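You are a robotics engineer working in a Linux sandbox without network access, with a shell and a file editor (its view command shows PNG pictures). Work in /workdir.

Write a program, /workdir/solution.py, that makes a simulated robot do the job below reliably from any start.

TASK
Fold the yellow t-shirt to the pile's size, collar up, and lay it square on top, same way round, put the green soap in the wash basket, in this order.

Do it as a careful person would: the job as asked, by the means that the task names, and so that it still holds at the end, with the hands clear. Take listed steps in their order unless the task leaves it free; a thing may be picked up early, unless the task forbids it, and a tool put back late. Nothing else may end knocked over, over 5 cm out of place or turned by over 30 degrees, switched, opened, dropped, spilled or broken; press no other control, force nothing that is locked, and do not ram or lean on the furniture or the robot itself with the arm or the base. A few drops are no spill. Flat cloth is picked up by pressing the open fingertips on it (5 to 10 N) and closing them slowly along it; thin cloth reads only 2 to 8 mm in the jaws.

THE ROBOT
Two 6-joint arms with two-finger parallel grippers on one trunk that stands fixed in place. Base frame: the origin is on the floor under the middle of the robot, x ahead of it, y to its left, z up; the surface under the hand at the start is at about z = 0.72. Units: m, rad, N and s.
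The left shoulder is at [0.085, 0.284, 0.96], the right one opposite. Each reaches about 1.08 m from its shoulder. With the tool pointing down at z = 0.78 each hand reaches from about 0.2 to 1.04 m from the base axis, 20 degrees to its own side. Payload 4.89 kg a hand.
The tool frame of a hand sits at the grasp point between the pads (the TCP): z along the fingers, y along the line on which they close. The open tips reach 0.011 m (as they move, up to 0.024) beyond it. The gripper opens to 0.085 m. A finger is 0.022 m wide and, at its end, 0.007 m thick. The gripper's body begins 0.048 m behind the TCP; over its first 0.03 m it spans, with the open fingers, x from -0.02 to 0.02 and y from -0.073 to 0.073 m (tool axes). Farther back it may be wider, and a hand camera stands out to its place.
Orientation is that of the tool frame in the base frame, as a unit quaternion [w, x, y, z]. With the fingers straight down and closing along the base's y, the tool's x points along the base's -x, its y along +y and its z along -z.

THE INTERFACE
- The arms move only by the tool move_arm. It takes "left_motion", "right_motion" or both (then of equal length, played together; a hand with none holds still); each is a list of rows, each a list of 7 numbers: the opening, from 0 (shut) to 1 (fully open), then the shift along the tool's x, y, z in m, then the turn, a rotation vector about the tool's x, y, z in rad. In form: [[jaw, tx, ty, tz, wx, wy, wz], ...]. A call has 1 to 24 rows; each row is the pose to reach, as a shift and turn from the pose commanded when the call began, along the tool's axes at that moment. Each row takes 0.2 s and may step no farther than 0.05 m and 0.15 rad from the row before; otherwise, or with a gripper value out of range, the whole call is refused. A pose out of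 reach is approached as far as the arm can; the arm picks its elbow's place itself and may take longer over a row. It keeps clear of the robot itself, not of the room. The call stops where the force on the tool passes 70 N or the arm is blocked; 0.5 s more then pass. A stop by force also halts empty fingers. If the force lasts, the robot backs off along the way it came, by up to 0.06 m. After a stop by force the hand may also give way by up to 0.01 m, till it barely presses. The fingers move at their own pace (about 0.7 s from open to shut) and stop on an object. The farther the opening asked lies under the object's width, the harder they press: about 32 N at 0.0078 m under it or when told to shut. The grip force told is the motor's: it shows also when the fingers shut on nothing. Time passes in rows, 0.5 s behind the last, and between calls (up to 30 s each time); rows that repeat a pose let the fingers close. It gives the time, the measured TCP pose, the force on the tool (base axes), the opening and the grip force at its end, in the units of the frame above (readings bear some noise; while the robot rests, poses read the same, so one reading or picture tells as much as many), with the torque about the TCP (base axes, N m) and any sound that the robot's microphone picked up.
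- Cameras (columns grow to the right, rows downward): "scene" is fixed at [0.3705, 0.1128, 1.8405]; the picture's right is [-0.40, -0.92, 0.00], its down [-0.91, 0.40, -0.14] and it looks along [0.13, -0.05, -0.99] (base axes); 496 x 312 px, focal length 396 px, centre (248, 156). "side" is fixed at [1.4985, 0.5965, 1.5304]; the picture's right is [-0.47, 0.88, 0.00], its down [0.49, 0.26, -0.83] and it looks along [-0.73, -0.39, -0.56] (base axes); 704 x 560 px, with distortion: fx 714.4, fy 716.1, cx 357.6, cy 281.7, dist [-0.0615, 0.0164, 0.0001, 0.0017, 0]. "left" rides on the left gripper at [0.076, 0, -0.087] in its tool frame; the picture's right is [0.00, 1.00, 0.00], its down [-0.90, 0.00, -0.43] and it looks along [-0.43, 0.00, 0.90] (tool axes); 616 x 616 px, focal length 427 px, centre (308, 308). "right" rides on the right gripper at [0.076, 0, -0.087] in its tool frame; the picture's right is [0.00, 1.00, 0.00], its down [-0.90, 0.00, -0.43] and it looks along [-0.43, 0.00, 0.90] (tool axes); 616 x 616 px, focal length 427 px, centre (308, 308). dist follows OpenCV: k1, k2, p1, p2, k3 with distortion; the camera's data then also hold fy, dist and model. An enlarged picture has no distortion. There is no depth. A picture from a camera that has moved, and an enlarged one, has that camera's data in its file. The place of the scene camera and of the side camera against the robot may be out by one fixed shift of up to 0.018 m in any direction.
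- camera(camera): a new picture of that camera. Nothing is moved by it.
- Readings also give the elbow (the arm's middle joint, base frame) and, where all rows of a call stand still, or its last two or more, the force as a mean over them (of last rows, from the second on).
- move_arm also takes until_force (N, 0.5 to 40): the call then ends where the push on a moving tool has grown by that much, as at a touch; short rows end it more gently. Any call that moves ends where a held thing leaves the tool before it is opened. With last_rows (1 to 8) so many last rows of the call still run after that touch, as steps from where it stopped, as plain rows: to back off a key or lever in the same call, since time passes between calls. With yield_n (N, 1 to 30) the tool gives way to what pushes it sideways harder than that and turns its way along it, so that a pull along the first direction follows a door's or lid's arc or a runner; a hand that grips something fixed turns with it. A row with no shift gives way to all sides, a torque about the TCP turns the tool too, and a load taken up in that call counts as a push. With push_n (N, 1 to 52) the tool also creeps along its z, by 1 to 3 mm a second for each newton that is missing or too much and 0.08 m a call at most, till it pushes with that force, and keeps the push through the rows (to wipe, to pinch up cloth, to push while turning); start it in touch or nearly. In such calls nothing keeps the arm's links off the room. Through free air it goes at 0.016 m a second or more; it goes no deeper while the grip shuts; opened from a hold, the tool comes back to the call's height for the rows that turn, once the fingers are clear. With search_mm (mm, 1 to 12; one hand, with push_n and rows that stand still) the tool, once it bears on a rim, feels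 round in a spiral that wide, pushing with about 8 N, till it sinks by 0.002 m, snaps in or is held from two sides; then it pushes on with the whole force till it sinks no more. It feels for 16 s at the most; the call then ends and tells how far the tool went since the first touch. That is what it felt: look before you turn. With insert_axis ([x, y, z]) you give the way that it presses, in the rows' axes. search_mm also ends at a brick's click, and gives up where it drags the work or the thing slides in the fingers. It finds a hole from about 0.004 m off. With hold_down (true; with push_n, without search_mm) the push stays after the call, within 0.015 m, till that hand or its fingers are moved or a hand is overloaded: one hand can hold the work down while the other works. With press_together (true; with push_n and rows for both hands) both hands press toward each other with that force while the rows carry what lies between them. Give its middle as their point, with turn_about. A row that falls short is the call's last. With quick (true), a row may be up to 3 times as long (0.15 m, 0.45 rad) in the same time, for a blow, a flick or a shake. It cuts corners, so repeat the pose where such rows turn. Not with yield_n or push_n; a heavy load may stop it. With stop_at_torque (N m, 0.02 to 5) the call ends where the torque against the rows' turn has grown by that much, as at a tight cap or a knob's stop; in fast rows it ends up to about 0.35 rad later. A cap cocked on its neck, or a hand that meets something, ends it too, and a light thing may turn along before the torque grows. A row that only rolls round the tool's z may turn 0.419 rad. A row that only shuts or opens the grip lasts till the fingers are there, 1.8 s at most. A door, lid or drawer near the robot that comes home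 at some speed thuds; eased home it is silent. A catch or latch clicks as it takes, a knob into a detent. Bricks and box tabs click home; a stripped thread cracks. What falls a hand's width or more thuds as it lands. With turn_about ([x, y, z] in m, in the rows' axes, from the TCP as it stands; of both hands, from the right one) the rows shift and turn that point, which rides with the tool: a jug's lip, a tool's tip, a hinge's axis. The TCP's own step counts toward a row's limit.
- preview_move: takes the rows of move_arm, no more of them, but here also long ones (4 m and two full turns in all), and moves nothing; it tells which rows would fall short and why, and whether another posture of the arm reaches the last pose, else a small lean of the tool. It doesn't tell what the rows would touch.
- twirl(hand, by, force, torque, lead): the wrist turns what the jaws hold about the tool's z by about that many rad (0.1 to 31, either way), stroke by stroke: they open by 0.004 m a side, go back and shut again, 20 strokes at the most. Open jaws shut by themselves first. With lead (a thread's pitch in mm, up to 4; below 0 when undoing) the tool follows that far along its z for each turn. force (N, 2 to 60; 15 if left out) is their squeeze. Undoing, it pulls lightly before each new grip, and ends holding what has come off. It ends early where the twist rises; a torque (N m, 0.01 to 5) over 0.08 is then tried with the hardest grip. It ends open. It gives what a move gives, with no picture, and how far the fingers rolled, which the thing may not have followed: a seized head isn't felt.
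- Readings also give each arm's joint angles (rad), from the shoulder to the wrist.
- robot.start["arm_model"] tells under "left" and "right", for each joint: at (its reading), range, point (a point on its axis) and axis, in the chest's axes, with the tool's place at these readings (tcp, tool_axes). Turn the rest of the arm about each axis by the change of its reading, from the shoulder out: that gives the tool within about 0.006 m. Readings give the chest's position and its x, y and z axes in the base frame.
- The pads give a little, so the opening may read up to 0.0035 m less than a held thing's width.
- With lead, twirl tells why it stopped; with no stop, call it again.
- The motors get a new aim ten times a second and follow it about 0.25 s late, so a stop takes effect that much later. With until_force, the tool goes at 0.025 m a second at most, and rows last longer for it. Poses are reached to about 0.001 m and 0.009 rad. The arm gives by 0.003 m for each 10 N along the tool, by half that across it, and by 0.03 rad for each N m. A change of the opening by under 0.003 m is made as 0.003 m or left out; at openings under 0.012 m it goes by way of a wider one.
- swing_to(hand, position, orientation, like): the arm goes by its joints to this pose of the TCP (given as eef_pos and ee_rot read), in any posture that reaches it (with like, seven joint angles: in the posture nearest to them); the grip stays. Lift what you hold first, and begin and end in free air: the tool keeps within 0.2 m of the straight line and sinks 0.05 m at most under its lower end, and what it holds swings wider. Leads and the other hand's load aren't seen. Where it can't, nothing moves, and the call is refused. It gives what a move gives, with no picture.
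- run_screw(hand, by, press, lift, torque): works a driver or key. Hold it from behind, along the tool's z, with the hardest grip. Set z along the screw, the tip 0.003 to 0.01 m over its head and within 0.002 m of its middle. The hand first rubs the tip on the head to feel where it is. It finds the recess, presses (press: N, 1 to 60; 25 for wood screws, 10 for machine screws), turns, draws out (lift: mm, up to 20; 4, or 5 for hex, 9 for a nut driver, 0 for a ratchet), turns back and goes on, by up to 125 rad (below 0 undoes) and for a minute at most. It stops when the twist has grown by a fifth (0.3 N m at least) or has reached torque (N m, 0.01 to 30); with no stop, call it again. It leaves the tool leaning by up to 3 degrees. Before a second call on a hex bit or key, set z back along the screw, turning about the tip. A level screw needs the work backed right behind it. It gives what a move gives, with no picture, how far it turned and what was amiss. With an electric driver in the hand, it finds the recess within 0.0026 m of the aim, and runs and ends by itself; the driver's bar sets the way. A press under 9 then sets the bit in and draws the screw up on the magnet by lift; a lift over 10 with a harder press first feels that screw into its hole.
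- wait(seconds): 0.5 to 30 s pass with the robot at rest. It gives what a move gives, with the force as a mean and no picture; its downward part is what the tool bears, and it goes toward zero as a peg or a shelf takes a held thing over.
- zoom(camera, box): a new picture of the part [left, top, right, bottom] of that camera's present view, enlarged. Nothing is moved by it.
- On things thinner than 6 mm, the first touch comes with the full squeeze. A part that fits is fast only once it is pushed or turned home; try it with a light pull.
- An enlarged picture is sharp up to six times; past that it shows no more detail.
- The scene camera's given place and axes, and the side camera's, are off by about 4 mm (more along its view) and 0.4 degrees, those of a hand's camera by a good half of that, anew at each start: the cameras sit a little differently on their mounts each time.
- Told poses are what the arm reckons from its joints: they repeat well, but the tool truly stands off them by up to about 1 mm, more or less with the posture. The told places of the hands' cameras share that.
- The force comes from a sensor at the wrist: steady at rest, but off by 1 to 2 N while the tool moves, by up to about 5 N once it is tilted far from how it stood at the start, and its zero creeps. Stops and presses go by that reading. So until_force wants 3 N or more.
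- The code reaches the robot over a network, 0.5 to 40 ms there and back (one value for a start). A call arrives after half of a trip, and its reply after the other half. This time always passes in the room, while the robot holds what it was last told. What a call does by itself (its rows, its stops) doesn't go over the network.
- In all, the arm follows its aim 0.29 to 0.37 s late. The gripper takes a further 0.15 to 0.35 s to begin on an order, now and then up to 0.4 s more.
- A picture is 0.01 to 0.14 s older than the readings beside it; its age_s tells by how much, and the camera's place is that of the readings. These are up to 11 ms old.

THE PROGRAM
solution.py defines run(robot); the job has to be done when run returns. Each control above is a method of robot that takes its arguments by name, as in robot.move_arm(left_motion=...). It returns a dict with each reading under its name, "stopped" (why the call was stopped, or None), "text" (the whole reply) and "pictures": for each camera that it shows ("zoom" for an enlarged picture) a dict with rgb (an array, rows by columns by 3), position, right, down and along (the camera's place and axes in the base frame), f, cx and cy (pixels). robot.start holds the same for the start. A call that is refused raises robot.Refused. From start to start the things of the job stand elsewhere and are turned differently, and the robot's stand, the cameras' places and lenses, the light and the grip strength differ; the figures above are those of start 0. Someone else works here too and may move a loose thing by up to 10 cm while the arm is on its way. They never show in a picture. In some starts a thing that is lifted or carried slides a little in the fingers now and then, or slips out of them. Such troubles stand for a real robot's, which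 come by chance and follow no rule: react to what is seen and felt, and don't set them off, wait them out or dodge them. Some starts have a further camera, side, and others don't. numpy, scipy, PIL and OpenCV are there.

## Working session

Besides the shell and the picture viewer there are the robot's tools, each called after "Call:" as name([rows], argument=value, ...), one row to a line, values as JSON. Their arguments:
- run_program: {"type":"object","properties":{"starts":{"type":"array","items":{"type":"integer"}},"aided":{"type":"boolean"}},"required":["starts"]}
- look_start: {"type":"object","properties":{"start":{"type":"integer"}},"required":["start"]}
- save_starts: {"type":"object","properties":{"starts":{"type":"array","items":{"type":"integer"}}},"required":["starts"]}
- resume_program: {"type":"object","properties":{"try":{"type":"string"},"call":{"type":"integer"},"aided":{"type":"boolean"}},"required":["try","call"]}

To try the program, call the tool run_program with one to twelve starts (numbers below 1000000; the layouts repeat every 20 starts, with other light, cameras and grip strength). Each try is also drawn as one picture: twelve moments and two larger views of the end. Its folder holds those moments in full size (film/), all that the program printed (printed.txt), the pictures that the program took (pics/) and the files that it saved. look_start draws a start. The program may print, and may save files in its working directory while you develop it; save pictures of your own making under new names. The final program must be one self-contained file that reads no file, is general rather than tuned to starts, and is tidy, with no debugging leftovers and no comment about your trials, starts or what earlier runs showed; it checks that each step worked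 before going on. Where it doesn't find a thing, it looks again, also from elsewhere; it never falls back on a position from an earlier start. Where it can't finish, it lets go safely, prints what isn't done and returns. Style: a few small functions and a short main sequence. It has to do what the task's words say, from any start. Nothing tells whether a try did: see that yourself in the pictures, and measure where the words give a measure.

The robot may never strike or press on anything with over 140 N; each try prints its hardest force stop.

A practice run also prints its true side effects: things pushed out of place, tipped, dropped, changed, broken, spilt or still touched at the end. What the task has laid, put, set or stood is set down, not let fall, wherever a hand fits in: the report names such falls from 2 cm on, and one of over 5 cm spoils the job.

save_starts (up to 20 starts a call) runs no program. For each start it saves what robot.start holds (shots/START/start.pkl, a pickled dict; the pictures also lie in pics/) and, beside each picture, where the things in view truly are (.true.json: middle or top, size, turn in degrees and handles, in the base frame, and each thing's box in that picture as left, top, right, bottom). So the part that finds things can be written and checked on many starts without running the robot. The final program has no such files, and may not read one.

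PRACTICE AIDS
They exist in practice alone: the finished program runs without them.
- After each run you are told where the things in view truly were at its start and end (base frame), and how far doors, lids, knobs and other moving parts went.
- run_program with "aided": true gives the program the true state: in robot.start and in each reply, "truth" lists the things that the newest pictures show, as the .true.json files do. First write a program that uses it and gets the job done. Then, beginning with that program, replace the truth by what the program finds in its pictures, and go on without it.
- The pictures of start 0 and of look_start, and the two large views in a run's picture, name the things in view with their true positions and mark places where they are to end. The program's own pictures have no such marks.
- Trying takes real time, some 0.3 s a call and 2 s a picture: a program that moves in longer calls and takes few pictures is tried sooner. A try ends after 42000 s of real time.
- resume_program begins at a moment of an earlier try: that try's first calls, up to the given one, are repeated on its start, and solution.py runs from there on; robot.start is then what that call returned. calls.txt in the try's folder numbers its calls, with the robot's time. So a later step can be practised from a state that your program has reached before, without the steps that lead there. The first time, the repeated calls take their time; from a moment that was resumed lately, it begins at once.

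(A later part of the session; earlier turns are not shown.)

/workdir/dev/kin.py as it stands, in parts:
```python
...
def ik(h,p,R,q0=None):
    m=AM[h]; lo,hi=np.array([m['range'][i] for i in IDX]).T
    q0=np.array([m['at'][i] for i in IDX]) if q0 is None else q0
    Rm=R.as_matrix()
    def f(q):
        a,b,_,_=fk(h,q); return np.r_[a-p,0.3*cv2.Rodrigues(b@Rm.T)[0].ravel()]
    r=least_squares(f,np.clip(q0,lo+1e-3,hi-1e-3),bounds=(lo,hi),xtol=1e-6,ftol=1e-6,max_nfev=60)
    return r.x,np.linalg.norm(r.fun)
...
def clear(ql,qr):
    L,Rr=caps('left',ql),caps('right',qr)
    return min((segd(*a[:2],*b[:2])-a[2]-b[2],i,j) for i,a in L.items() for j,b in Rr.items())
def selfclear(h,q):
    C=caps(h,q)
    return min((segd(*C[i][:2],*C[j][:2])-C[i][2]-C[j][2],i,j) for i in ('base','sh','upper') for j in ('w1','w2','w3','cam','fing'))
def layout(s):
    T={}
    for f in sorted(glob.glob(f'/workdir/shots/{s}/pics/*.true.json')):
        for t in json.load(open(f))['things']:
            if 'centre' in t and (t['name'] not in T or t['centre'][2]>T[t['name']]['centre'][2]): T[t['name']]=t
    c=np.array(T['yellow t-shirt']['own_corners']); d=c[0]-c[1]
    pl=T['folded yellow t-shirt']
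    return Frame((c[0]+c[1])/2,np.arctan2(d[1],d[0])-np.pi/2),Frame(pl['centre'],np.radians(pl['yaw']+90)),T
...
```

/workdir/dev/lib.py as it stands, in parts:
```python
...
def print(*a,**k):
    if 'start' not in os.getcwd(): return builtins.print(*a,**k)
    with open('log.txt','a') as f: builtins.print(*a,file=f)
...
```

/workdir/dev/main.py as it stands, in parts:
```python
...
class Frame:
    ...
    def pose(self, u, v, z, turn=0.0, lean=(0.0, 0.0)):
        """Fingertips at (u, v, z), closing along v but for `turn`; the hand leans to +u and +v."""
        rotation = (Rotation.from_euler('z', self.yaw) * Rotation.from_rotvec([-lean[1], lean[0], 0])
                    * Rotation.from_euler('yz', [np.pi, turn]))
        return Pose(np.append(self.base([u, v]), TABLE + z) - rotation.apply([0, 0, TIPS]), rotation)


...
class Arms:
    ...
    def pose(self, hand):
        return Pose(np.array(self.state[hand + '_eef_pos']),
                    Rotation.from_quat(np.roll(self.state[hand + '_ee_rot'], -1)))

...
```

Call:
run_program(starts=[11012,11017,11007,11002,11004,11006,11009,11019,11003,11001,11013,11032], aided=false)

```text
start 11012: the program ran to its end; ended at 175 s after 147 calls; force stops 0; side effects: none; picture: runs/023_start11012/film.png
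truly, at the start (base frame, m): yellow t-shirt middle [0.551, 0.03, 0.722], its own corners (two of the hem, then the upper outer ends) [[0.32, 0.197, 0.722], [0.32, -0.136, 0.722], [0.666, -0.222, 0.723], [0.666, 0.282, 0.723]], the middle of its top edge [0.754, 0.03, 0.722], 100% lying open; green soap middle [0.86, -0.274, 0.738], turned -164.0 degrees; wash basket top [0.64, 0.43, 0.726], turned -90.0 degrees; wash basket middle [0.64, 0.43, 0.75], turned -90.0 degrees; folded yellow t-shirt middle [0.501, -0.367, 0.751], turned -65.0 degrees; folded yellow t-shirt middle [0.514, -0.371, 0.73], turned -67.0 degrees
truly, at the end (base frame, m): yellow t-shirt middle [0.49, -0.372, 0.775], its own corners (two of the hem, then the upper outer ends) [[0.562, -0.31, 0.771], [0.585, -0.364, 0.766], [0.525, -0.312, 0.779], [0.505, -0.318, 0.78]], the middle of its top edge [0.595, -0.331, 0.763], 28% lying open; green soap middle [0.636, 0.431, 0.744], turned -164.0 degrees; wash basket top [0.64, 0.43, 0.726], turned -90.0 degrees; folded yellow t-shirt middle [0.501, -0.367, 0.751], turned -65.0 degrees; folded yellow t-shirt middle [0.514, -0.371, 0.73], turned -67.0 degrees; wash basket middle [0.64, 0.43, 0.75], turned -90.0 degrees

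start 11017: the program ran to its end; ended at 175 s after 154 calls; force stops 0; side effects: none; picture: runs/023_start11017/film.png
truly, at the start (base frame, m): yellow t-shirt middle [0.503, -0.061, 0.722], its own corners (two of the hem, then the upper outer ends) [[0.278, 0.114, 0.722], [0.266, -0.219, 0.722], [0.608, -0.318, 0.723], [0.627, 0.187, 0.723]], the middle of its top edge [0.706, -0.069, 0.722], 100% lying open; green soap middle [0.805, -0.446, 0.738], turned -138.0 degrees; wash basket top [0.59, 0.33, 0.726], turned -90.0 degrees; wash basket middle [0.59, 0.33, 0.75], turned -90.0 degrees; folded yellow t-shirt middle [0.484, -0.501, 0.751], turned -68.0 degrees; folded yellow t-shirt middle [0.497, -0.503, 0.73], turned -71.0 degrees
truly, at the end (base frame, m): yellow t-shirt middle [0.473, -0.502, 0.776], its own corners (two of the hem, then the upper outer ends) [[0.544, -0.46, 0.766], [0.562, -0.497, 0.767], [0.496, -0.446, 0.777], [0.479, -0.454, 0.777]], the middle of its top edge [0.578, -0.451, 0.763], 27% lying open; green soap middle [0.586, 0.333, 0.744], turned -138.0 degrees; wash basket top [0.59, 0.33, 0.726], turned -90.0 degrees; folded yellow t-shirt middle [0.484, -0.501, 0.751], turned -68.0 degrees; folded yellow t-shirt middle [0.497, -0.503, 0.73], turned -71.0 degrees; wash basket middle [0.59, 0.33, 0.75], turned -90.0 degrees

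start 11007: the program ran to its end; ended at 219 s after 194 calls; force stops 0; side effects: none; picture: runs/023_start11007/film.png
truly, at the start (base frame, m): yellow t-shirt middle [0.451, -0.07, 0.722], its own corners (two of the hem, then the upper outer ends) [[0.22, 0.097, 0.722], [0.22, -0.236, 0.722], [0.566, -0.322, 0.723], [0.566, 0.182, 0.723]], the middle of its top edge [0.654, -0.07, 0.722], 100% lying open; green soap middle [0.708, -0.349, 0.738], turned 144.0 degrees; wash basket top [0.54, 0.33, 0.726], turned -90.0 degrees; wash basket middle [0.54, 0.33, 0.75], turned -90.0 degrees
truly, at the end (base frame, m): yellow t-shirt middle [0.316, -0.496, 0.776], its own corners (two of the hem, then the upper outer ends) [[0.405, -0.422, 0.772], [0.413, -0.505, 0.77], [0.375, -0.464, 0.776], [0.349, -0.475, 0.789]], the middle of its top edge [0.426, -0.491, 0.763], 26% lying open; green soap middle [0.539, 0.333, 0.744], turned 143.0 degrees; wash basket top [0.54, 0.33, 0.726], turned -90.0 degrees; wash basket middle [0.54, 0.33, 0.75], turned -90.0 degrees; folded yellow t-shirt middle [0.331, -0.493, 0.751], turned -80.0 degrees; folded yellow t-shirt middle [0.344, -0.493, 0.73], turned -83.0 degrees

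start 11002: the program ran to its end; ended at 166 s after 141 calls; force stops 0; side effects: none; picture: runs/023_start11002/film.png
truly, at the start (base frame, m): yellow t-shirt middle [0.584, -0.011, 0.722], its own corners (two of the hem, then the upper outer ends) [[0.347, 0.148, 0.722], [0.358, -0.185, 0.722], [0.707, -0.259, 0.723], [0.69, 0.245, 0.723]], the middle of its top edge [0.787, -0.004, 0.722], 100% lying open; green soap middle [0.747, -0.363, 0.738], turned -34.0 degrees; wash basket top [0.64, 0.38, 0.726], turned -90.0 degrees; wash basket middle [0.64, 0.38, 0.75], turned -90.0 degrees; folded yellow t-shirt middle [0.465, -0.451, 0.751], turned -113.0 degrees; folded yellow t-shirt middle [0.47, -0.457, 0.73], turned -115.0 degrees
truly, at the end (base frame, m): yellow t-shirt middle [0.451, -0.442, 0.776], its own corners (two of the hem, then the upper outer ends) [[0.549, -0.453, 0.771], [0.535, -0.514, 0.771], [0.516, -0.404, 0.785], [0.471, -0.437, 0.787]], the middle of its top edge [0.551, -0.488, 0.767], 25% lying open; green soap middle [0.642, 0.382, 0.744], turned -34.0 degrees; wash basket top [0.64, 0.38, 0.726], turned -90.0 degrees; folded yellow t-shirt middle [0.465, -0.451, 0.751], turned -113.0 degrees; folded yellow t-shirt middle [0.47, -0.457, 0.73], turned -115.0 degrees; wash basket middle [0.64, 0.38, 0.75], turned -90.0 degrees

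start 11004: the program ran to its end; ended at 176 s after 150 calls; force stops 0; side effects: none; picture: runs/023_start11004/film.png
truly, at the start (base frame, m): yellow t-shirt middle [0.499, 0.043, 0.722], its own corners (two of the hem, then the upper outer ends) [[0.268, 0.21, 0.722], [0.267, -0.123, 0.722], [0.613, -0.21, 0.723], [0.614, 0.295, 0.723]], the middle of its top edge [0.702, 0.043, 0.722], 100% lying open; green soap middle [0.636, -0.355, 0.738], turned -80.0 degrees; wash basket top [0.59, 0.43, 0.726], turned -90.0 degrees; wash basket middle [0.59, 0.43, 0.75], turned -90.0 degrees; folded yellow t-shirt middle [0.407, -0.399, 0.751], turned -91.0 degrees; folded yellow t-shirt middle [0.417, -0.409, 0.73], turned -94.0 degrees
truly, at the end (base frame, m): yellow t-shirt middle [0.394, -0.403, 0.775], its own corners (two of the hem, then the upper outer ends) [[0.499, -0.341, 0.764], [0.485, -0.447, 0.772], [0.444, -0.35, 0.777], [0.442, -0.406, 0.767]], the middle of its top edge [0.507, -0.412, 0.763], 27% lying open; green soap middle [0.586, 0.43, 0.744], turned -80.0 degrees; wash basket top [0.59, 0.43, 0.726], turned -90.0 degrees; folded yellow t-shirt middle [0.407, -0.399, 0.751], turned -91.0 degrees; wash basket middle [0.59, 0.43, 0.75], turned -90.0 degrees; folded yellow t-shirt middle [0.417, -0.409, 0.73], turned -94.0 degrees

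start 11006: the program ran to its end; ended at 197 s after 153 calls; force stops 0; side effects: none; picture: runs/023_start11006/film.png
truly, at the start (base frame, m): yellow t-shirt middle [0.628, -0.055, 0.722], its own corners (two of the hem, then the upper outer ends) [[0.398, 0.114, 0.722], [0.395, -0.219, 0.722], [0.74, -0.309, 0.723], [0.745, 0.196, 0.723]], the middle of its top edge [0.831, -0.057, 0.722], 100% lying open; green soap middle [0.809, -0.52, 0.738], turned -113.0 degrees; wash basket top [0.69, 0.33, 0.726], turned -90.0 degrees; wash basket middle [0.69, 0.33, 0.75], turned -90.0 degrees; folded yellow t-shirt middle [0.574, -0.497, 0.751], turned -81.0 degrees; folded yellow t-shirt middle [0.587, -0.498, 0.73], turned -84.0 degrees
truly, at the end (base frame, m): yellow t-shirt middle [0.563, -0.498, 0.777], its own corners (two of the hem, then the upper outer ends) [[0.67, -0.478, 0.772], [0.674, -0.5, 0.771], [0.587, -0.432, 0.783], [0.566, -0.53, 0.775]], the middle of its top edge [0.67, -0.487, 0.775], 25% lying open; green soap middle [0.695, 0.329, 0.744], turned -112.0 degrees; wash basket top [0.69, 0.33, 0.726], turned -90.0 degrees; folded yellow t-shirt middle [0.574, -0.497, 0.751], turned -81.0 degrees; folded yellow t-shirt middle [0.587, -0.498, 0.73], turned -84.0 degrees; wash basket middle [0.69, 0.33, 0.75], turned -90.0 degrees

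start 11009: the program ran to its end; ended at 199 s after 168 calls; force stops 0; side effects: none; picture: runs/023_start11009/film.png
truly, at the start (base frame, m): yellow t-shirt middle [0.608, 0.038, 0.722], its own corners (two of the hem, then the upper outer ends) [[0.377, 0.206, 0.722], [0.376, -0.127, 0.722], [0.722, -0.215, 0.723], [0.724, 0.29, 0.723]], the middle of its top edge [0.811, 0.037, 0.722], 100% lying open; green soap middle [0.887, -0.322, 0.738], turned 24.0 degrees; wash basket top [0.69, 0.43, 0.726], turned -90.0 degrees; wash basket middle [0.69, 0.43, 0.75], turned -90.0 degrees; folded yellow t-shirt middle [0.533, -0.344, 0.751], turned -82.0 degrees; folded yellow t-shirt middle [0.546, -0.346, 0.73], turned -85.0 degrees
truly, at the end (base frame, m): yellow t-shirt middle [0.526, -0.346, 0.775], its own corners (two of the hem, then the upper outer ends) [[0.622, -0.283, 0.77], [0.628, -0.369, 0.77], [0.587, -0.314, 0.775], [0.553, -0.295, 0.785]], the middle of its top edge [0.636, -0.336, 0.769], 27% lying open; green soap middle [0.689, 0.43, 0.744], turned 25.0 degrees; wash basket top [0.69, 0.43, 0.726], turned -90.0 degrees; folded yellow t-shirt middle [0.533, -0.344, 0.751], turned -82.0 degrees; folded yellow t-shirt middle [0.546, -0.346, 0.73], turned -85.0 degrees; wash basket middle [0.69, 0.43, 0.75], turned -90.0 degrees

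start 11019: the program ran to its end; ended at 181 s after 150 calls; force stops 0; side effects: none; picture: runs/023_start11019/film.png
truly, at the start (base frame, m): yellow t-shirt middle [0.614, -0.067, 0.722], its own corners (two of the hem, then the upper outer ends) [[0.38, 0.096, 0.722], [0.385, -0.237, 0.722], [0.732, -0.318, 0.723], [0.725, 0.187, 0.723]], the middle of its top edge [0.817, -0.064, 0.722], 100% lying open; green soap middle [0.726, -0.402, 0.738], turned 127.0 degrees; wash basket top [0.69, 0.33, 0.726], turned -90.0 degrees; folded yellow t-shirt middle [0.498, -0.437, 0.751], turned -91.0 degrees; folded yellow t-shirt middle [0.509, -0.447, 0.73], turned -94.0 degrees; wash basket middle [0.69, 0.33, 0.75], turned -90.0 degrees
truly, at the end (base frame, m): yellow t-shirt middle [0.485, -0.436, 0.775], its own corners (two of the hem, then the upper outer ends) [[0.58, -0.425, 0.776], [0.577, -0.459, 0.774], [0.539, -0.382, 0.775], [0.522, -0.458, 0.782]], the middle of its top edge [0.597, -0.438, 0.764], 27% lying open; green soap middle [0.687, 0.329, 0.744], turned 127.0 degrees; wash basket top [0.69, 0.33, 0.726], turned -90.0 degrees; folded yellow t-shirt middle [0.498, -0.437, 0.751], turned -91.0 degrees; folded yellow t-shirt middle [0.509, -0.447, 0.73], turned -94.0 degrees; wash basket middle [0.69, 0.33, 0.75], turned -90.0 degrees

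start 11003: the program ran to its end; ended at 181 s after 144 calls; force stops 0; side effects: none; picture: runs/023_start11003/film.png
truly, at the start (base frame, m): yellow t-shirt middle [0.563, -0.014, 0.722], its own corners (two of the hem, then the upper outer ends) [[0.333, 0.154, 0.722], [0.33, -0.179, 0.722], [0.676, -0.267, 0.723], [0.68, 0.237, 0.723]], the middle of its top edge [0.766, -0.015, 0.722], 100% lying open; green soap middle [0.743, -0.336, 0.738], turned -96.0 degrees; wash basket top [0.64, 0.38, 0.726], turned -90.0 degrees; wash basket middle [0.64, 0.38, 0.75], turned -90.0 degrees; folded yellow t-shirt middle [0.498, -0.425, 0.751], turned -113.0 degrees; folded yellow t-shirt middle [0.503, -0.432, 0.73], turned -116.0 degrees
truly, at the end (base frame, m): yellow t-shirt middle [0.484, -0.429, 0.776], its own corners (two of the hem, then the upper outer ends) [[0.576, -0.448, 0.77], [0.564, -0.494, 0.773], [0.551, -0.397, 0.783], [0.527, -0.448, 0.773]], the middle of its top edge [0.582, -0.482, 0.766], 27% lying open; green soap middle [0.641, 0.381, 0.744], turned -96.0 degrees; wash basket top [0.64, 0.38, 0.726], turned -90.0 degrees; folded yellow t-shirt middle [0.498, -0.425, 0.751], turned -113.0 degrees; folded yellow t-shirt middle [0.503, -0.432, 0.73], turned -116.0 degrees; wash basket middle [0.64, 0.38, 0.75], turned -90.0 degrees

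start 11001: the program ran to its end; ended at 178 s after 153 calls; force stops 0; side effects: none; picture: runs/023_start11001/film.png
truly, at the start (base frame, m): yellow t-shirt middle [0.501, -0.02, 0.722], its own corners (two of the hem, then the upper outer ends) [[0.27, 0.147, 0.722], [0.27, -0.186, 0.722], [0.616, -0.272, 0.723], [0.616, 0.232, 0.723]], the middle of its top edge [0.704, -0.02, 0.722], 100% lying open; green soap middle [0.651, -0.326, 0.738], turned -21.0 degrees; wash basket top [0.59, 0.38, 0.726], turned -90.0 degrees; wash basket middle [0.59, 0.38, 0.75], turned -90.0 degrees; folded yellow t-shirt middle [0.396, -0.424, 0.751], turned -99.0 degrees; folded yellow t-shirt middle [0.404, -0.438, 0.73], turned -102.0 degrees
truly, at the end (base frame, m): yellow t-shirt middle [0.385, -0.421, 0.775], its own corners (two of the hem, then the upper outer ends) [[0.491, -0.376, 0.766], [0.474, -0.459, 0.771], [0.424, -0.421, 0.78], [0.427, -0.381, 0.787]], the middle of its top edge [0.495, -0.451, 0.763], 28% lying open; green soap middle [0.587, 0.382, 0.744], turned -21.0 degrees; wash basket top [0.59, 0.38, 0.726], turned -90.0 degrees; folded yellow t-shirt middle [0.395, -0.424, 0.751], turned -99.0 degrees; wash basket middle [0.59, 0.38, 0.75], turned -90.0 degrees; folded yellow t-shirt middle [0.404, -0.438, 0.73], turned -102.0 degrees

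start 11013: the program ran to its end; ended at 183 s after 153 calls; force stops 0; side effects: none; picture: runs/023_start11013/film.png
truly, at the start (base frame, m): yellow t-shirt middle [0.601, -0.07, 0.722], its own corners (two of the hem, then the upper outer ends) [[0.37, 0.097, 0.722], [0.37, -0.236, 0.722], [0.716, -0.322, 0.723], [0.716, 0.182, 0.723]], the middle of its top edge [0.804, -0.07, 0.722], 100% lying open; green soap middle [0.733, -0.42, 0.738], turned 163.0 degrees; wash basket top [0.69, 0.33, 0.726], turned -90.0 degrees; folded yellow t-shirt middle [0.505, -0.437, 0.751], turned -89.0 degrees; folded yellow t-shirt middle [0.516, -0.444, 0.73], turned -92.0 degrees; wash basket middle [0.69, 0.33, 0.75], turned -90.0 degrees
truly, at the end (base frame, m): yellow t-shirt middle [0.492, -0.437, 0.775], its own corners (two of the hem, then the upper outer ends) [[0.59, -0.392, 0.766], [0.591, -0.463, 0.769], [0.538, -0.381, 0.78], [0.532, -0.434, 0.767]], the middle of its top edge [0.606, -0.438, 0.764], 27% lying open; green soap middle [0.691, 0.33, 0.744], turned 164.0 degrees; wash basket top [0.69, 0.33, 0.726], turned -90.0 degrees; folded yellow t-shirt middle [0.505, -0.437, 0.751], turned -89.0 degrees; folded yellow t-shirt middle [0.516, -0.444, 0.73], turned -92.0 degrees; wash basket middle [0.69, 0.33, 0.75], turned -90.0 degrees

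start 11032: the program ran to its end; ended at 210 s after 164 calls; force stops 0; side effects: none; picture: runs/023_start11032/film.png
truly, at the start (base frame, m): yellow t-shirt middle [0.551, 0.03, 0.722], its own corners (two of the hem, then the upper outer ends) [[0.32, 0.197, 0.722], [0.32, -0.136, 0.722], [0.666, -0.222, 0.723], [0.666, 0.282, 0.723]], the middle of its top edge [0.754, 0.03, 0.722], 100% lying open; green soap middle [0.86, -0.274, 0.738], turned -164.0 degrees; wash basket top [0.64, 0.43, 0.726], turned -90.0 degrees; wash basket middle [0.64, 0.43, 0.75], turned -90.0 degrees; folded yellow t-shirt middle [0.501, -0.367, 0.751], turned -65.0 degrees; folded yellow t-shirt middle [0.514, -0.371, 0.73], turned -67.0 degrees
truly, at the end (base frame, m): yellow t-shirt middle [0.492, -0.372, 0.775], its own corners (two of the hem, then the upper outer ends) [[0.563, -0.304, 0.771], [0.592, -0.357, 0.765], [0.523, -0.301, 0.78], [0.507, -0.345, 0.782]], the middle of its top edge [0.596, -0.326, 0.763], 27% lying open; green soap middle [0.641, 0.429, 0.744], turned -165.0 degrees; wash basket top [0.64, 0.43, 0.726], turned -90.0 degrees; folded yellow t-shirt middle [0.501, -0.367, 0.751], turned -65.0 degrees; folded yellow t-shirt middle [0.514, -0.371, 0.73], turned -67.0 degrees; wash basket middle [0.64, 0.43, 0.75], turned -90.0 degrees
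```

```bash
cd /workdir; cmp solution.py runs/023_start11012/solution.py && echo "solution.py is the version that ran"; python dev/stat2.py 023; python dev/meas.py 023 | cut -c1-200; grep . runs/023_*/printed.txt; for d in runs/023_*; do echo -n "$d "; awk '{printf "%s", substr($4,1,1)}' $d/calls.txt | sed -E 's/p{10,}/P/'; echo; done
```

```text
solution.py is the version that ran
start  | strip: collar Lsh Rsh Lmid Rmid Lhem Rhem | stack: collar collar-yaw Lsh Rsh (from collar) Lfold Rfold print | stick over | pile: fold mid sh stick
11001   -4   90   84   85   85   86   88 |  -12    1  113   92   80   87 |   12   11 |  173  182  187    5
11002    1   86   85   84   86   86   86 |   -7    3   99   84   84   80 |    6    5 |  172  181  186    4
11003   -1   90   86   84   83   86   89 |  -22   -1  106   89   77   91 |   12   16 |  171  180  185    4
11004   -3   89   85   87   87   88   89 |  -10    0  100   92   85   88 |    6    7 |  172  180  185    4
11006   -2   83   80   83   83   86   86 |   -4   -0   92   84   86   78 |    5    0 |  170  180  185    4
11007   -1   88   84   83   83   83   81 |   -6   -3  108  102   82   78 |   21   14 |  171  179  184    3
11009   -3   87   82   83   82   98   89 |   -5    0   98   95   79   81 |   10    5 |  168  177  182    4
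11012   -5   92   85   86   84   88   89 |   -5   -0  103   97   85   81 |   11    7 |  172  181  186    5
11013    0   87   87   85   86   90   90 |   -4    1  100   93   81   87 |    7    4 |  174  183  188    4
11017    3   85   89   83   83   87   88 |   12    5   85  101   84   85 |    7    7 |  172  181  186    4
11019   -5   92   84   85   83   80   84 |    4    1   92   94   87   78 |    6    5 |  170  179  185    5
11032   -2   86   85   82   80   79   81 |   -5    2  101   98   77   88 |    9    9 |  171  180  185    5
mean   -2   88   85   84   84   86   87 |   -5    1  100   93   82   84 |    9    8 |  171  180  185    4
std     2    3    2    1    2    4    3 |    8    2    7    6    3    4 |    4    4 |    2    1    1    0
11001 pile seen u [-113, 112] v [-97, 91] | stack u [-115, 115] v [-105, 102] size [228, 207] yaw 1.1 spans [[-88, 79], [-97, 89], [-105, 102]] fill 0.83 pile 0.90 over 11
11002 pile seen u [-114, 108] v [-92, 94] | stack u [-119, 107] v [-91, 94] size [226, 185] yaw -0.1 spans [[-80, 84], [-85, 93], [-91, 92]] fill 0.88 pile 0.90 over 5
11003 pile seen u [-113, 110] v [-95, 90] | stack u [-117, 110] v [-111, 84] size [226, 195] yaw -2.7 spans [[-93, 78], [-101, 82], [-111, 84]] fill 0.86 pile 0.90 over 16
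11004 pile seen u [-112, 110] v [-93, 93] | stack u [-118, 112] v [-102, 91] size [229, 193] yaw -0.5 spans [[-88, 86], [-96, 85], [-101, 90]] fill 0.88 pile 0.91 over 7
11006 pile seen u [-111, 111] v [-92, 94] | stack u [-115, 111] v [-88, 88] size [226, 176] yaw -0.6 spans [[-78, 87], [-84, 86], [-87, 88]] fill 0.89 pile 0.90 over 0
11007 pile seen u [-111, 111] v [-91, 93] | stack u [-117, 106] v [-108, 102] size [221, 210] yaw -1.7 spans [[-78, 82], [-93, 90], [-108, 102]] fill 0.80 pile 0.90 over 14
11009 pile seen u [-110, 109] v [-92, 91] | stack u [-112, 113] v [-100, 93] size [225, 193] yaw -1.5 spans [[-82, 80], [-91, 89], [-100, 93]] fill 0.86 pile 0.90 over 5
11012 pile seen u [-112, 111] v [-91, 95] | stack u [-121, 111] v [-102, 99] size [232, 200] yaw -0.8 spans [[-81, 84], [-93, 91], [-102, 98]] fill 0.85 pile 0.90 over 7
11013 pile seen u [-113, 113] v [-95, 93] | stack u [-119, 115] v [-98, 95] size [232, 193] yaw 0.8 spans [[-88, 81], [-93, 90], [-98, 95]] fill 0.88 pile 0.91 over 4
11017 pile seen u [-111, 113] v [-93, 93] | stack u [-113, 122] v [-88, 97] size [232, 185] yaw 2.3 spans [[-85, 84], [-86, 91], [-88, 96]] fill 0.89 pile 0.90 over 7
11019 pile seen u [-111, 111] v [-91, 95] | stack u [-120, 111] v [-92, 96] size [233, 186] yaw -0.5 spans [[-80, 89], [-84, 94], [-90, 96]] fill 0.88 pile 0.91 over 5
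11032 pile seen u [-112, 110] v [-96, 91] | stack u [-115, 115] v [-103, 97] size [230, 201] yaw 1.5 spans [[-89, 77], [-96, 89], [-103, 97]] fill 0.85 pile 0.90 over 9
runs/023_start11001 pmcpmcmmmpmcpmcpmcmmmmmmmmmpmcmmmmmmmmmpmcpmcmPmmmmmmmmmmpmcpmcpmcpmcpmcmmcmmmmmmpmcpmcpmmcmmmmmmmmpmcpmcm
runs/023_start11002 pmcmmmpmcpmcmmmmmmmmmpmcmmmmmmmmmpmcpmcmPmmmmmmmmmmpmcpmcpmcmmcmmmmmmpmcpmcpmmcmmmmmmmmpmcpmcm
runs/023_start11003 pmcmmmpmcpmcmmmmmmmmmpmcmmmmmmmmmpmcpmcmPmmmwmmmmmmmmpmcpmcpmcmmcmmmmmmmpmcpmcpmmcmmmmmmmmpmcpmcm
runs/023_start11004 pmcmmmpmcpmcpmcmmmmmmmmmpmcmmmmmmmmmpmcpmcmPmmmmmmmmmmpmcpmcpmcpmcpmcmmcmmmmmmpmcpmcpmmcmmmmmmmmpmcpmcm
runs/023_start11006 pmcpmcmmmpmcpmcpmcmmmmmmmmmpmcmmmmmmmmmpmcpmcmPmmmmmmmmmmpmcpmcpmcpmcpmcmmcmmmmmmpmcpmcpmmcmmmmmmmmpmcpmcm
runs/023_start11007 pmcpmcmmmpmcpmcpmcpmcmmmmmmmmmpmcmmmmmmmmmpmcpmcmPmmmmmmmmmmpmcpmcpmcpmcpmcmmcmmmmmmpmcpmcpmmcmmmwmmpmcpmcpmcpmmcmmmwmmpmcpmcpmcpmmcmmmmmmmmpmcpmcm
runs/023_start11009 pmcpmcmmmpmcpmcpmcmmmmmmmmmpmcmmmmmmmmmpmcpmcmPmmmmmmmmmmpmcpmcpmcpmcppmcmmcmmmmmmpmcpmcpmmcmpmcpmcpmcpmmcmmmmmmmmpmcpmcm
runs/023_start11012 pmcmmmpmcpmcmmmmmmmmmpmcmmmmmmmmmpmcpmcmPmmmwmmmmmmmmpmcpmcpmcppmcmmcmmmmmmpmcpmcpmmcmmmmmmmmpmcpmcm
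runs/023_start11013 pmcpmcmmmpmcpmcpmcmmmmmmmmmpmcmmmmmmmmmpmcpmcmPmmmmmmmmmmpmcpmcpmcpmcpmcmmcmmmmmmpmcpmcpmmcmmmmmmmmpmcpmcm
runs/023_start11017 pmcpmcmmmpmcpmcpmcmmmmmmmmmpmcmmmmmmmmmpmcpmcmPmmmmmmmmmmpmcpmcpmcpmcpmcmmcmmmmmmmpmcpmcpmmcmmmmmmmmpmcpmcm
runs/023_start11019 pmcmmmpmcpmcpmcmmmmmmmmmpmcmmmmmmmmmpmcpmcmPmmmmmmmmmmpmcpmcpmcpmcpmcmmcmmmmmmpmcpmcpmmcmmmmmmmmpmcpmcm
runs/023_start11032 pmcmmmpmcpmcmmmmmmmmmpmcmmmmmmmmmpmcpmcmPmmmmmmmmmmpmcpmcpmcppmcmmcmmmmmmpmcpmcpmmcmmmwmmpmcpmcpmcpmmcmmmmmmmmpmcpmcm
```

View /workdir/dev/v.png

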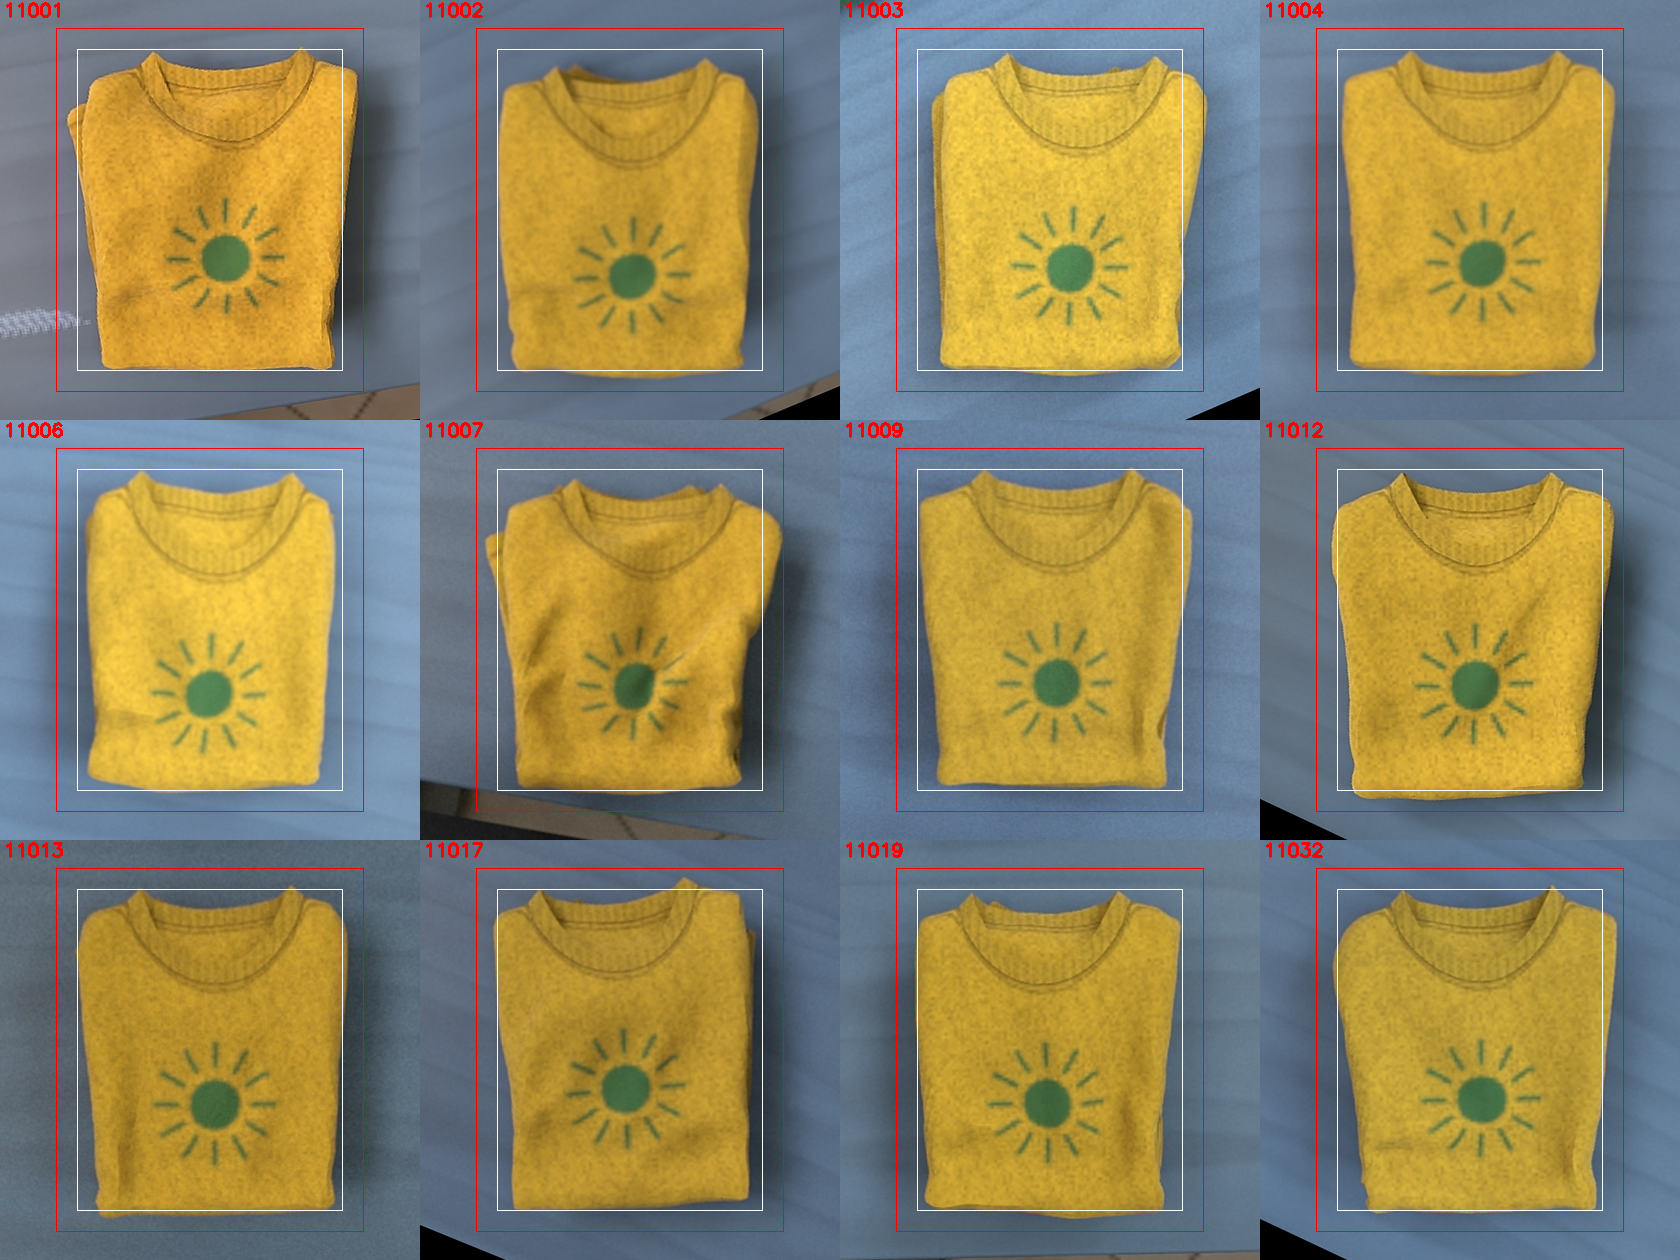

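```bash
cd /workdir; ls runs/023_start11007/pics | head -10; awk '$4!="preview_move"' runs/023_start11007/calls.txt | sed -n 30,55p; cat > dev/k6.py <<'E'
import sys; sys.path.insert(0,'/workdir/dev')
import kin,numpy as np,itertools
g={}; exec(open('/workdir/dev/main.py').read(),g)
def cl(G,u,z,ll,lo,rl,ro):
    L=G.pose(u,0.046,z,-np.pi/2,(ll,lo)); R=G.pose(u,-0.046,z,np.pi/2,(rl,-ro))
    ql,el=kin.ik('left',*L,np.array([0.852,0.874,0.768,1.888,1.916,-0.321])*[1,1,1,1,1,1]); qr,er=kin.ik('right',*R,np.array([-0.281,0.087,1.939,2.243,1.21,-2.25]))
    c=kin.clear(ql,qr); s=kin.selfclear('right',qr)
    return '%3.0f %4s-%-5s s%3.0f e%2.0f/%2.0f'%(1e3*c[0],c[1],c[2],1e3*s[0],1e3*el,1e3*er)
if __name__=='__main__':
  for n in map(int,sys.argv[1:]):
    t=kin.layout(n)[2]['folded yellow t-shirt']; G=g['Frame'](t['centre'][:2],np.radians(t['yaw']+90)); print('layout',n,t['centre'],t['yaw']+90)
    for ll,lo in itertools.product((-0.4,-0.1,0.2,0.4,0.6),(0.14,0.4,0.7)):
        print('L',ll,lo,' | '.join(cl(G,-0.112,0.061,ll,lo,rl,ro) for rl,ro in ((ll,0.14),(ll,0.5),(-0.1,0.14),(-0.1,0.5),(0.2,0.5))))
E
python dev/k6.py 12 7
```

```text
000_left.json
000_left.png
000_right.json
000_right.png
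000_scene.json
000_scene.png
000_side.json
000_side.png
003_right.json
003_right.png
37 54.0 s move_arm
38 59.7 s move_arm
39 64.3 s move_arm
40 65.7 s move_arm
41 66.8 s move_arm
42 69.2 s move_arm
44 71.0 s move_arm
45 71.0 s camera
47 74.1 s move_arm
48 74.1 s camera
49 78.0 s move_arm
98 79.0 s move_arm
99 80.8 s move_arm
100 84.4 s move_arm
101 90.1 s move_arm
102 92.3 s move_arm
103 95.3 s move_arm
104 98.7 s move_arm
105 100.5 s move_arm
106 101.5 s move_arm
107 103.8 s move_arm
109 108.2 s move_arm
110 108.2 s camera
112 110.0 s move_arm
113 110.0 s camera
115 111.1 s move_arm
layout 12 [0.501, -0.367, 0.751] 25.0
L -0.4 0.14 -21   w2-upper s 70 e 0/ 0 | -25   w2-upper s145 e 0/ 0 |  -6   w1-upper s131 e 0/ 0 | -19   w1-upper s187 e 0/ 0 | -12   w1-upper s228 e 0/ 0
L -0.4 0.4 -25   w3-upper s 70 e 0/ 0 | -32   w3-upper s145 e 0/ 0 |  -9   w2-sh    s131 e 0/ 0 | -22   w3-upper s187 e 0/ 0 | -14   w3-upper s228 e 0/ 0
L -0.4 0.7 -12   w3-sh    s 70 e 0/ 0 | -11   w2-sh    s145 e 0/ 0 | -10   w3-sh    s131 e 0/ 0 | -13   w3-sh    s187 e 0/ 0 |  -8   w3-sh    s228 e 0/ 0
L -0.1 0.14  11   w2-w1    s131 e 0/ 0 |  47   w1-upper s187 e 0/ 0 |  11   w2-w1    s131 e 0/ 0 |  47   w1-upper s187 e 0/ 0 |  50   w1-upper s228 e 0/ 0
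L -0.1 0.4  60   w2-sh    s131 e 0/ 0 |  53   w3-upper s187 e 0/ 0 |  60   w2-sh    s131 e 0/ 0 |  53   w3-upper s187 e 0/ 0 |  56   w3-upper s228 e 0/ 0
L -0.1 0.7  65   w2-sh    s131 e 0/ 0 |  60   w3-sh    s187 e 0/ 0 |  65   w2-sh    s131 e 0/ 0 |  60   w3-sh    s187 e 0/ 0 |  66   w3-upper s228 e 0/ 0
L 0.2 0.14  29   w2-w1    s186 e 0/ 0 |  79   w3-w3    s228 e 0/ 0 |  44   w3-w3    s131 e 0/ 0 |  82   w3-w3    s187 e 0/ 0 |  79   w3-w3    s228 e 0/ 0
L 0.2 0.4  68   w3-w3    s186 e 0/ 0 | 106   w3-w3    s228 e 0/ 0 |  72   w3-w3    s131 e 0/ 0 | 110   w3-w3    s187 e 0/ 0 | 106   w3-w3    s228 e 0/ 0
L 0.2 0.7  99   w3-w3    s186 e 0/ 0 | 134   w3-sh    s228 e 0/ 0 | 102   w3-w3    s131 e 0/ 0 | 121   w3-sh    s187 e 0/ 0 | 134   w3-sh    s228 e 0/ 0
L 0.4 0.14  39   w3-w3    s219 e 0/ 0 |  77   w3-w3    s251 e 0/ 0 |  52   w3-w3    s131 e 0/ 0 |  87   w3-w3    s187 e 0/ 0 |  79   w3-w3    s228 e 0/ 0
L 0.4 0.4  67   w3-w3    s219 e 0/ 0 | 104   w3-w3    s251 e 0/ 0 |  77   w3-w3    s131 e 0/ 0 | 113   w3-w3    s187 e 0/ 0 | 107   w3-w3    s228 e 0/ 0
L 0.4 0.7  97   w3-w3    s219 e 0/ 0 | 133   w3-w3    s251 e 0/ 0 | 106   w3-w3    s131 e 0/ 0 | 141   w3-w3    s187 e 0/ 0 | 135   w3-w3    s228 e 0/ 0
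L 0.6 0.14  38   w3-w3    s247 e 0/ 0 |  75   w3-w3    s270 e 0/ 0 |  61   w3-w3    s131 e 0/ 0 |  93   w3-fing  s187 e 0/ 0 |  83   w3-w3    s228 e 0/ 0
L 0.6 0.4  65   w3-w3    s247 e 0/ 0 | 101   w3-w3    s270 e 0/ 0 |  85   w3-w3    s131 e 0/ 0 | 118   w3-fing  s187 e 0/ 0 | 109   w3-w3    s228 e 0/ 0
L 0.6 0.7  94   w3-w3    s247 e 0/ 0 | 129   w3-w3    s270 e 0/ 0 | 111   w3-w3    s131 e 0/ 0 | 145   w3-w3    s187 e 0/ 0 | 136   w3-w3    s228 e 0/ 0
layout 7 [0.331, -0.493, 0.751] 10.0
L -0.4 0.14 -57   w3-sh    s  8 e 0/82 | -57   w3-sh    s 99 e 0/90 | -58   w1-upper s 26 e 0/26 | -54   w2-base  s115 e 0/32 | -56   w1-upper s136 e 0/ 0
L -0.4 0.4 -94   w3-sh    s  8 e 0/82 | -94   w3-sh    s 99 e 0/90 | -98   w3-sh    s 26 e 0/26 | -97   w3-sh    s115 e 0/32 | -95   w3-sh    s136 e 0/ 0
L -0.4 0.7 -35   w3-sh    s  8 e 0/82 | -35   w3-sh    s 99 e 0/90 | -39   w3-sh    s 26 e 0/26 | -38   w3-sh    s115 e 0/32 | -46   w3-sh    s136 e 0/ 0
L -0.1 0.14 -68   w2-upper s 26 e 0/26 | -70   w2-upper s115 e 0/32 | -68   w2-upper s 26 e 0/26 | -70   w2-upper s115 e 0/32 | -70   w2-upper s136 e 0/ 0
L -0.1 0.4 -96   w3-sh    s 26 e 0/26 | -97   w3-sh    s115 e 0/32 | -96   w3-sh    s 26 e 0/26 | -97   w3-sh    s115 e 0/32 | -83   w3-sh    s136 e 0/ 0
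L -0.1 0.7 -47   w3-sh    s 26 e 0/26 | -46   w3-sh    s115 e 0/32 | -47   w3-sh    s 26 e 0/26 | -46   w3-sh    s115 e 0/32 | -60   w3-sh    s136 e 0/ 0
L 0.2 0.14 -51   w1-upper s 61 e 0/ 0 | -52   w2-upper s136 e 0/ 0 | -54   w2-upper s 26 e 0/26 | -51   w2-upper s115 e 0/32 | -52   w2-upper s136 e 0/ 0
L 0.2 0.4 -44   w3-sh    s 61 e 0/ 0 | -51   w3-sh    s136 e 0/ 0 | -60   w3-sh    s 26 e 0/26 | -60   w3-sh    s115 e 0/32 | -51   w3-sh    s136 e 0/ 0
L 0.2 0.7 -44   w3-sh    s 61 e 0/ 0 | -42   w3-sh    s136 e 0/ 0 | -34   w3-sh    s 26 e 0/26 | -33   w3-sh    s115 e 0/32 | -42   w3-sh    s136 e 0/ 0
L 0.4 0.14  -1   w1-upper s 99 e 0/ 0 |  -8   w1-upper s159 e 0/ 0 | -10   w2-upper s 26 e 0/26 |  -9   w3-sh    s115 e 0/32 |  -8   w2-upper s136 e 0/ 0
L 0.4 0.4   6   w2-sh    s 99 e 0/ 0 |  -5   w3-sh    s159 e 0/ 0 | -23   w3-sh    s 26 e 0/26 | -24   w3-sh    s115 e 0/32 | -17   w3-sh    s136 e 0/ 0
L 0.4 0.7  -3   w3-sh    s 99 e 0/ 0 |  -9   w3-sh    s159 e 0/ 0 |  -9   w3-sh    s 26 e 0/26 |  -8   w3-sh    s115 e 0/32 | -11   w3-sh    s136 e 0/ 0
L 0.6 0.14  26   w2-w1    s132 e 0/ 0 |  34   w1-upper s178 e 0/ 0 |  20   w3-sh    s 26 e 0/26 |  19   w3-sh    s115 e 0/32 |  32   w3-sh    s136 e 0/ 0
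L 0.6 0.4  44   w1-sh    s132 e 0/ 0 |  39   w3-sh    s178 e 0/ 0 |  10   w3-sh    s 26 e 0/26 |   9   w3-sh    s115 e 0/32 |  17   w3-sh    s136 e 0/ 0
L 0.6 0.7  43   w3-sh    s132 e 0/ 0 |  32   w3-sh    s178 e 0/ 0 |  19   w3-sh    s 26 e 0/26 |  19   w3-sh    s115 e 0/32 |  20   w3-sh    s136 e 0/ 0
```

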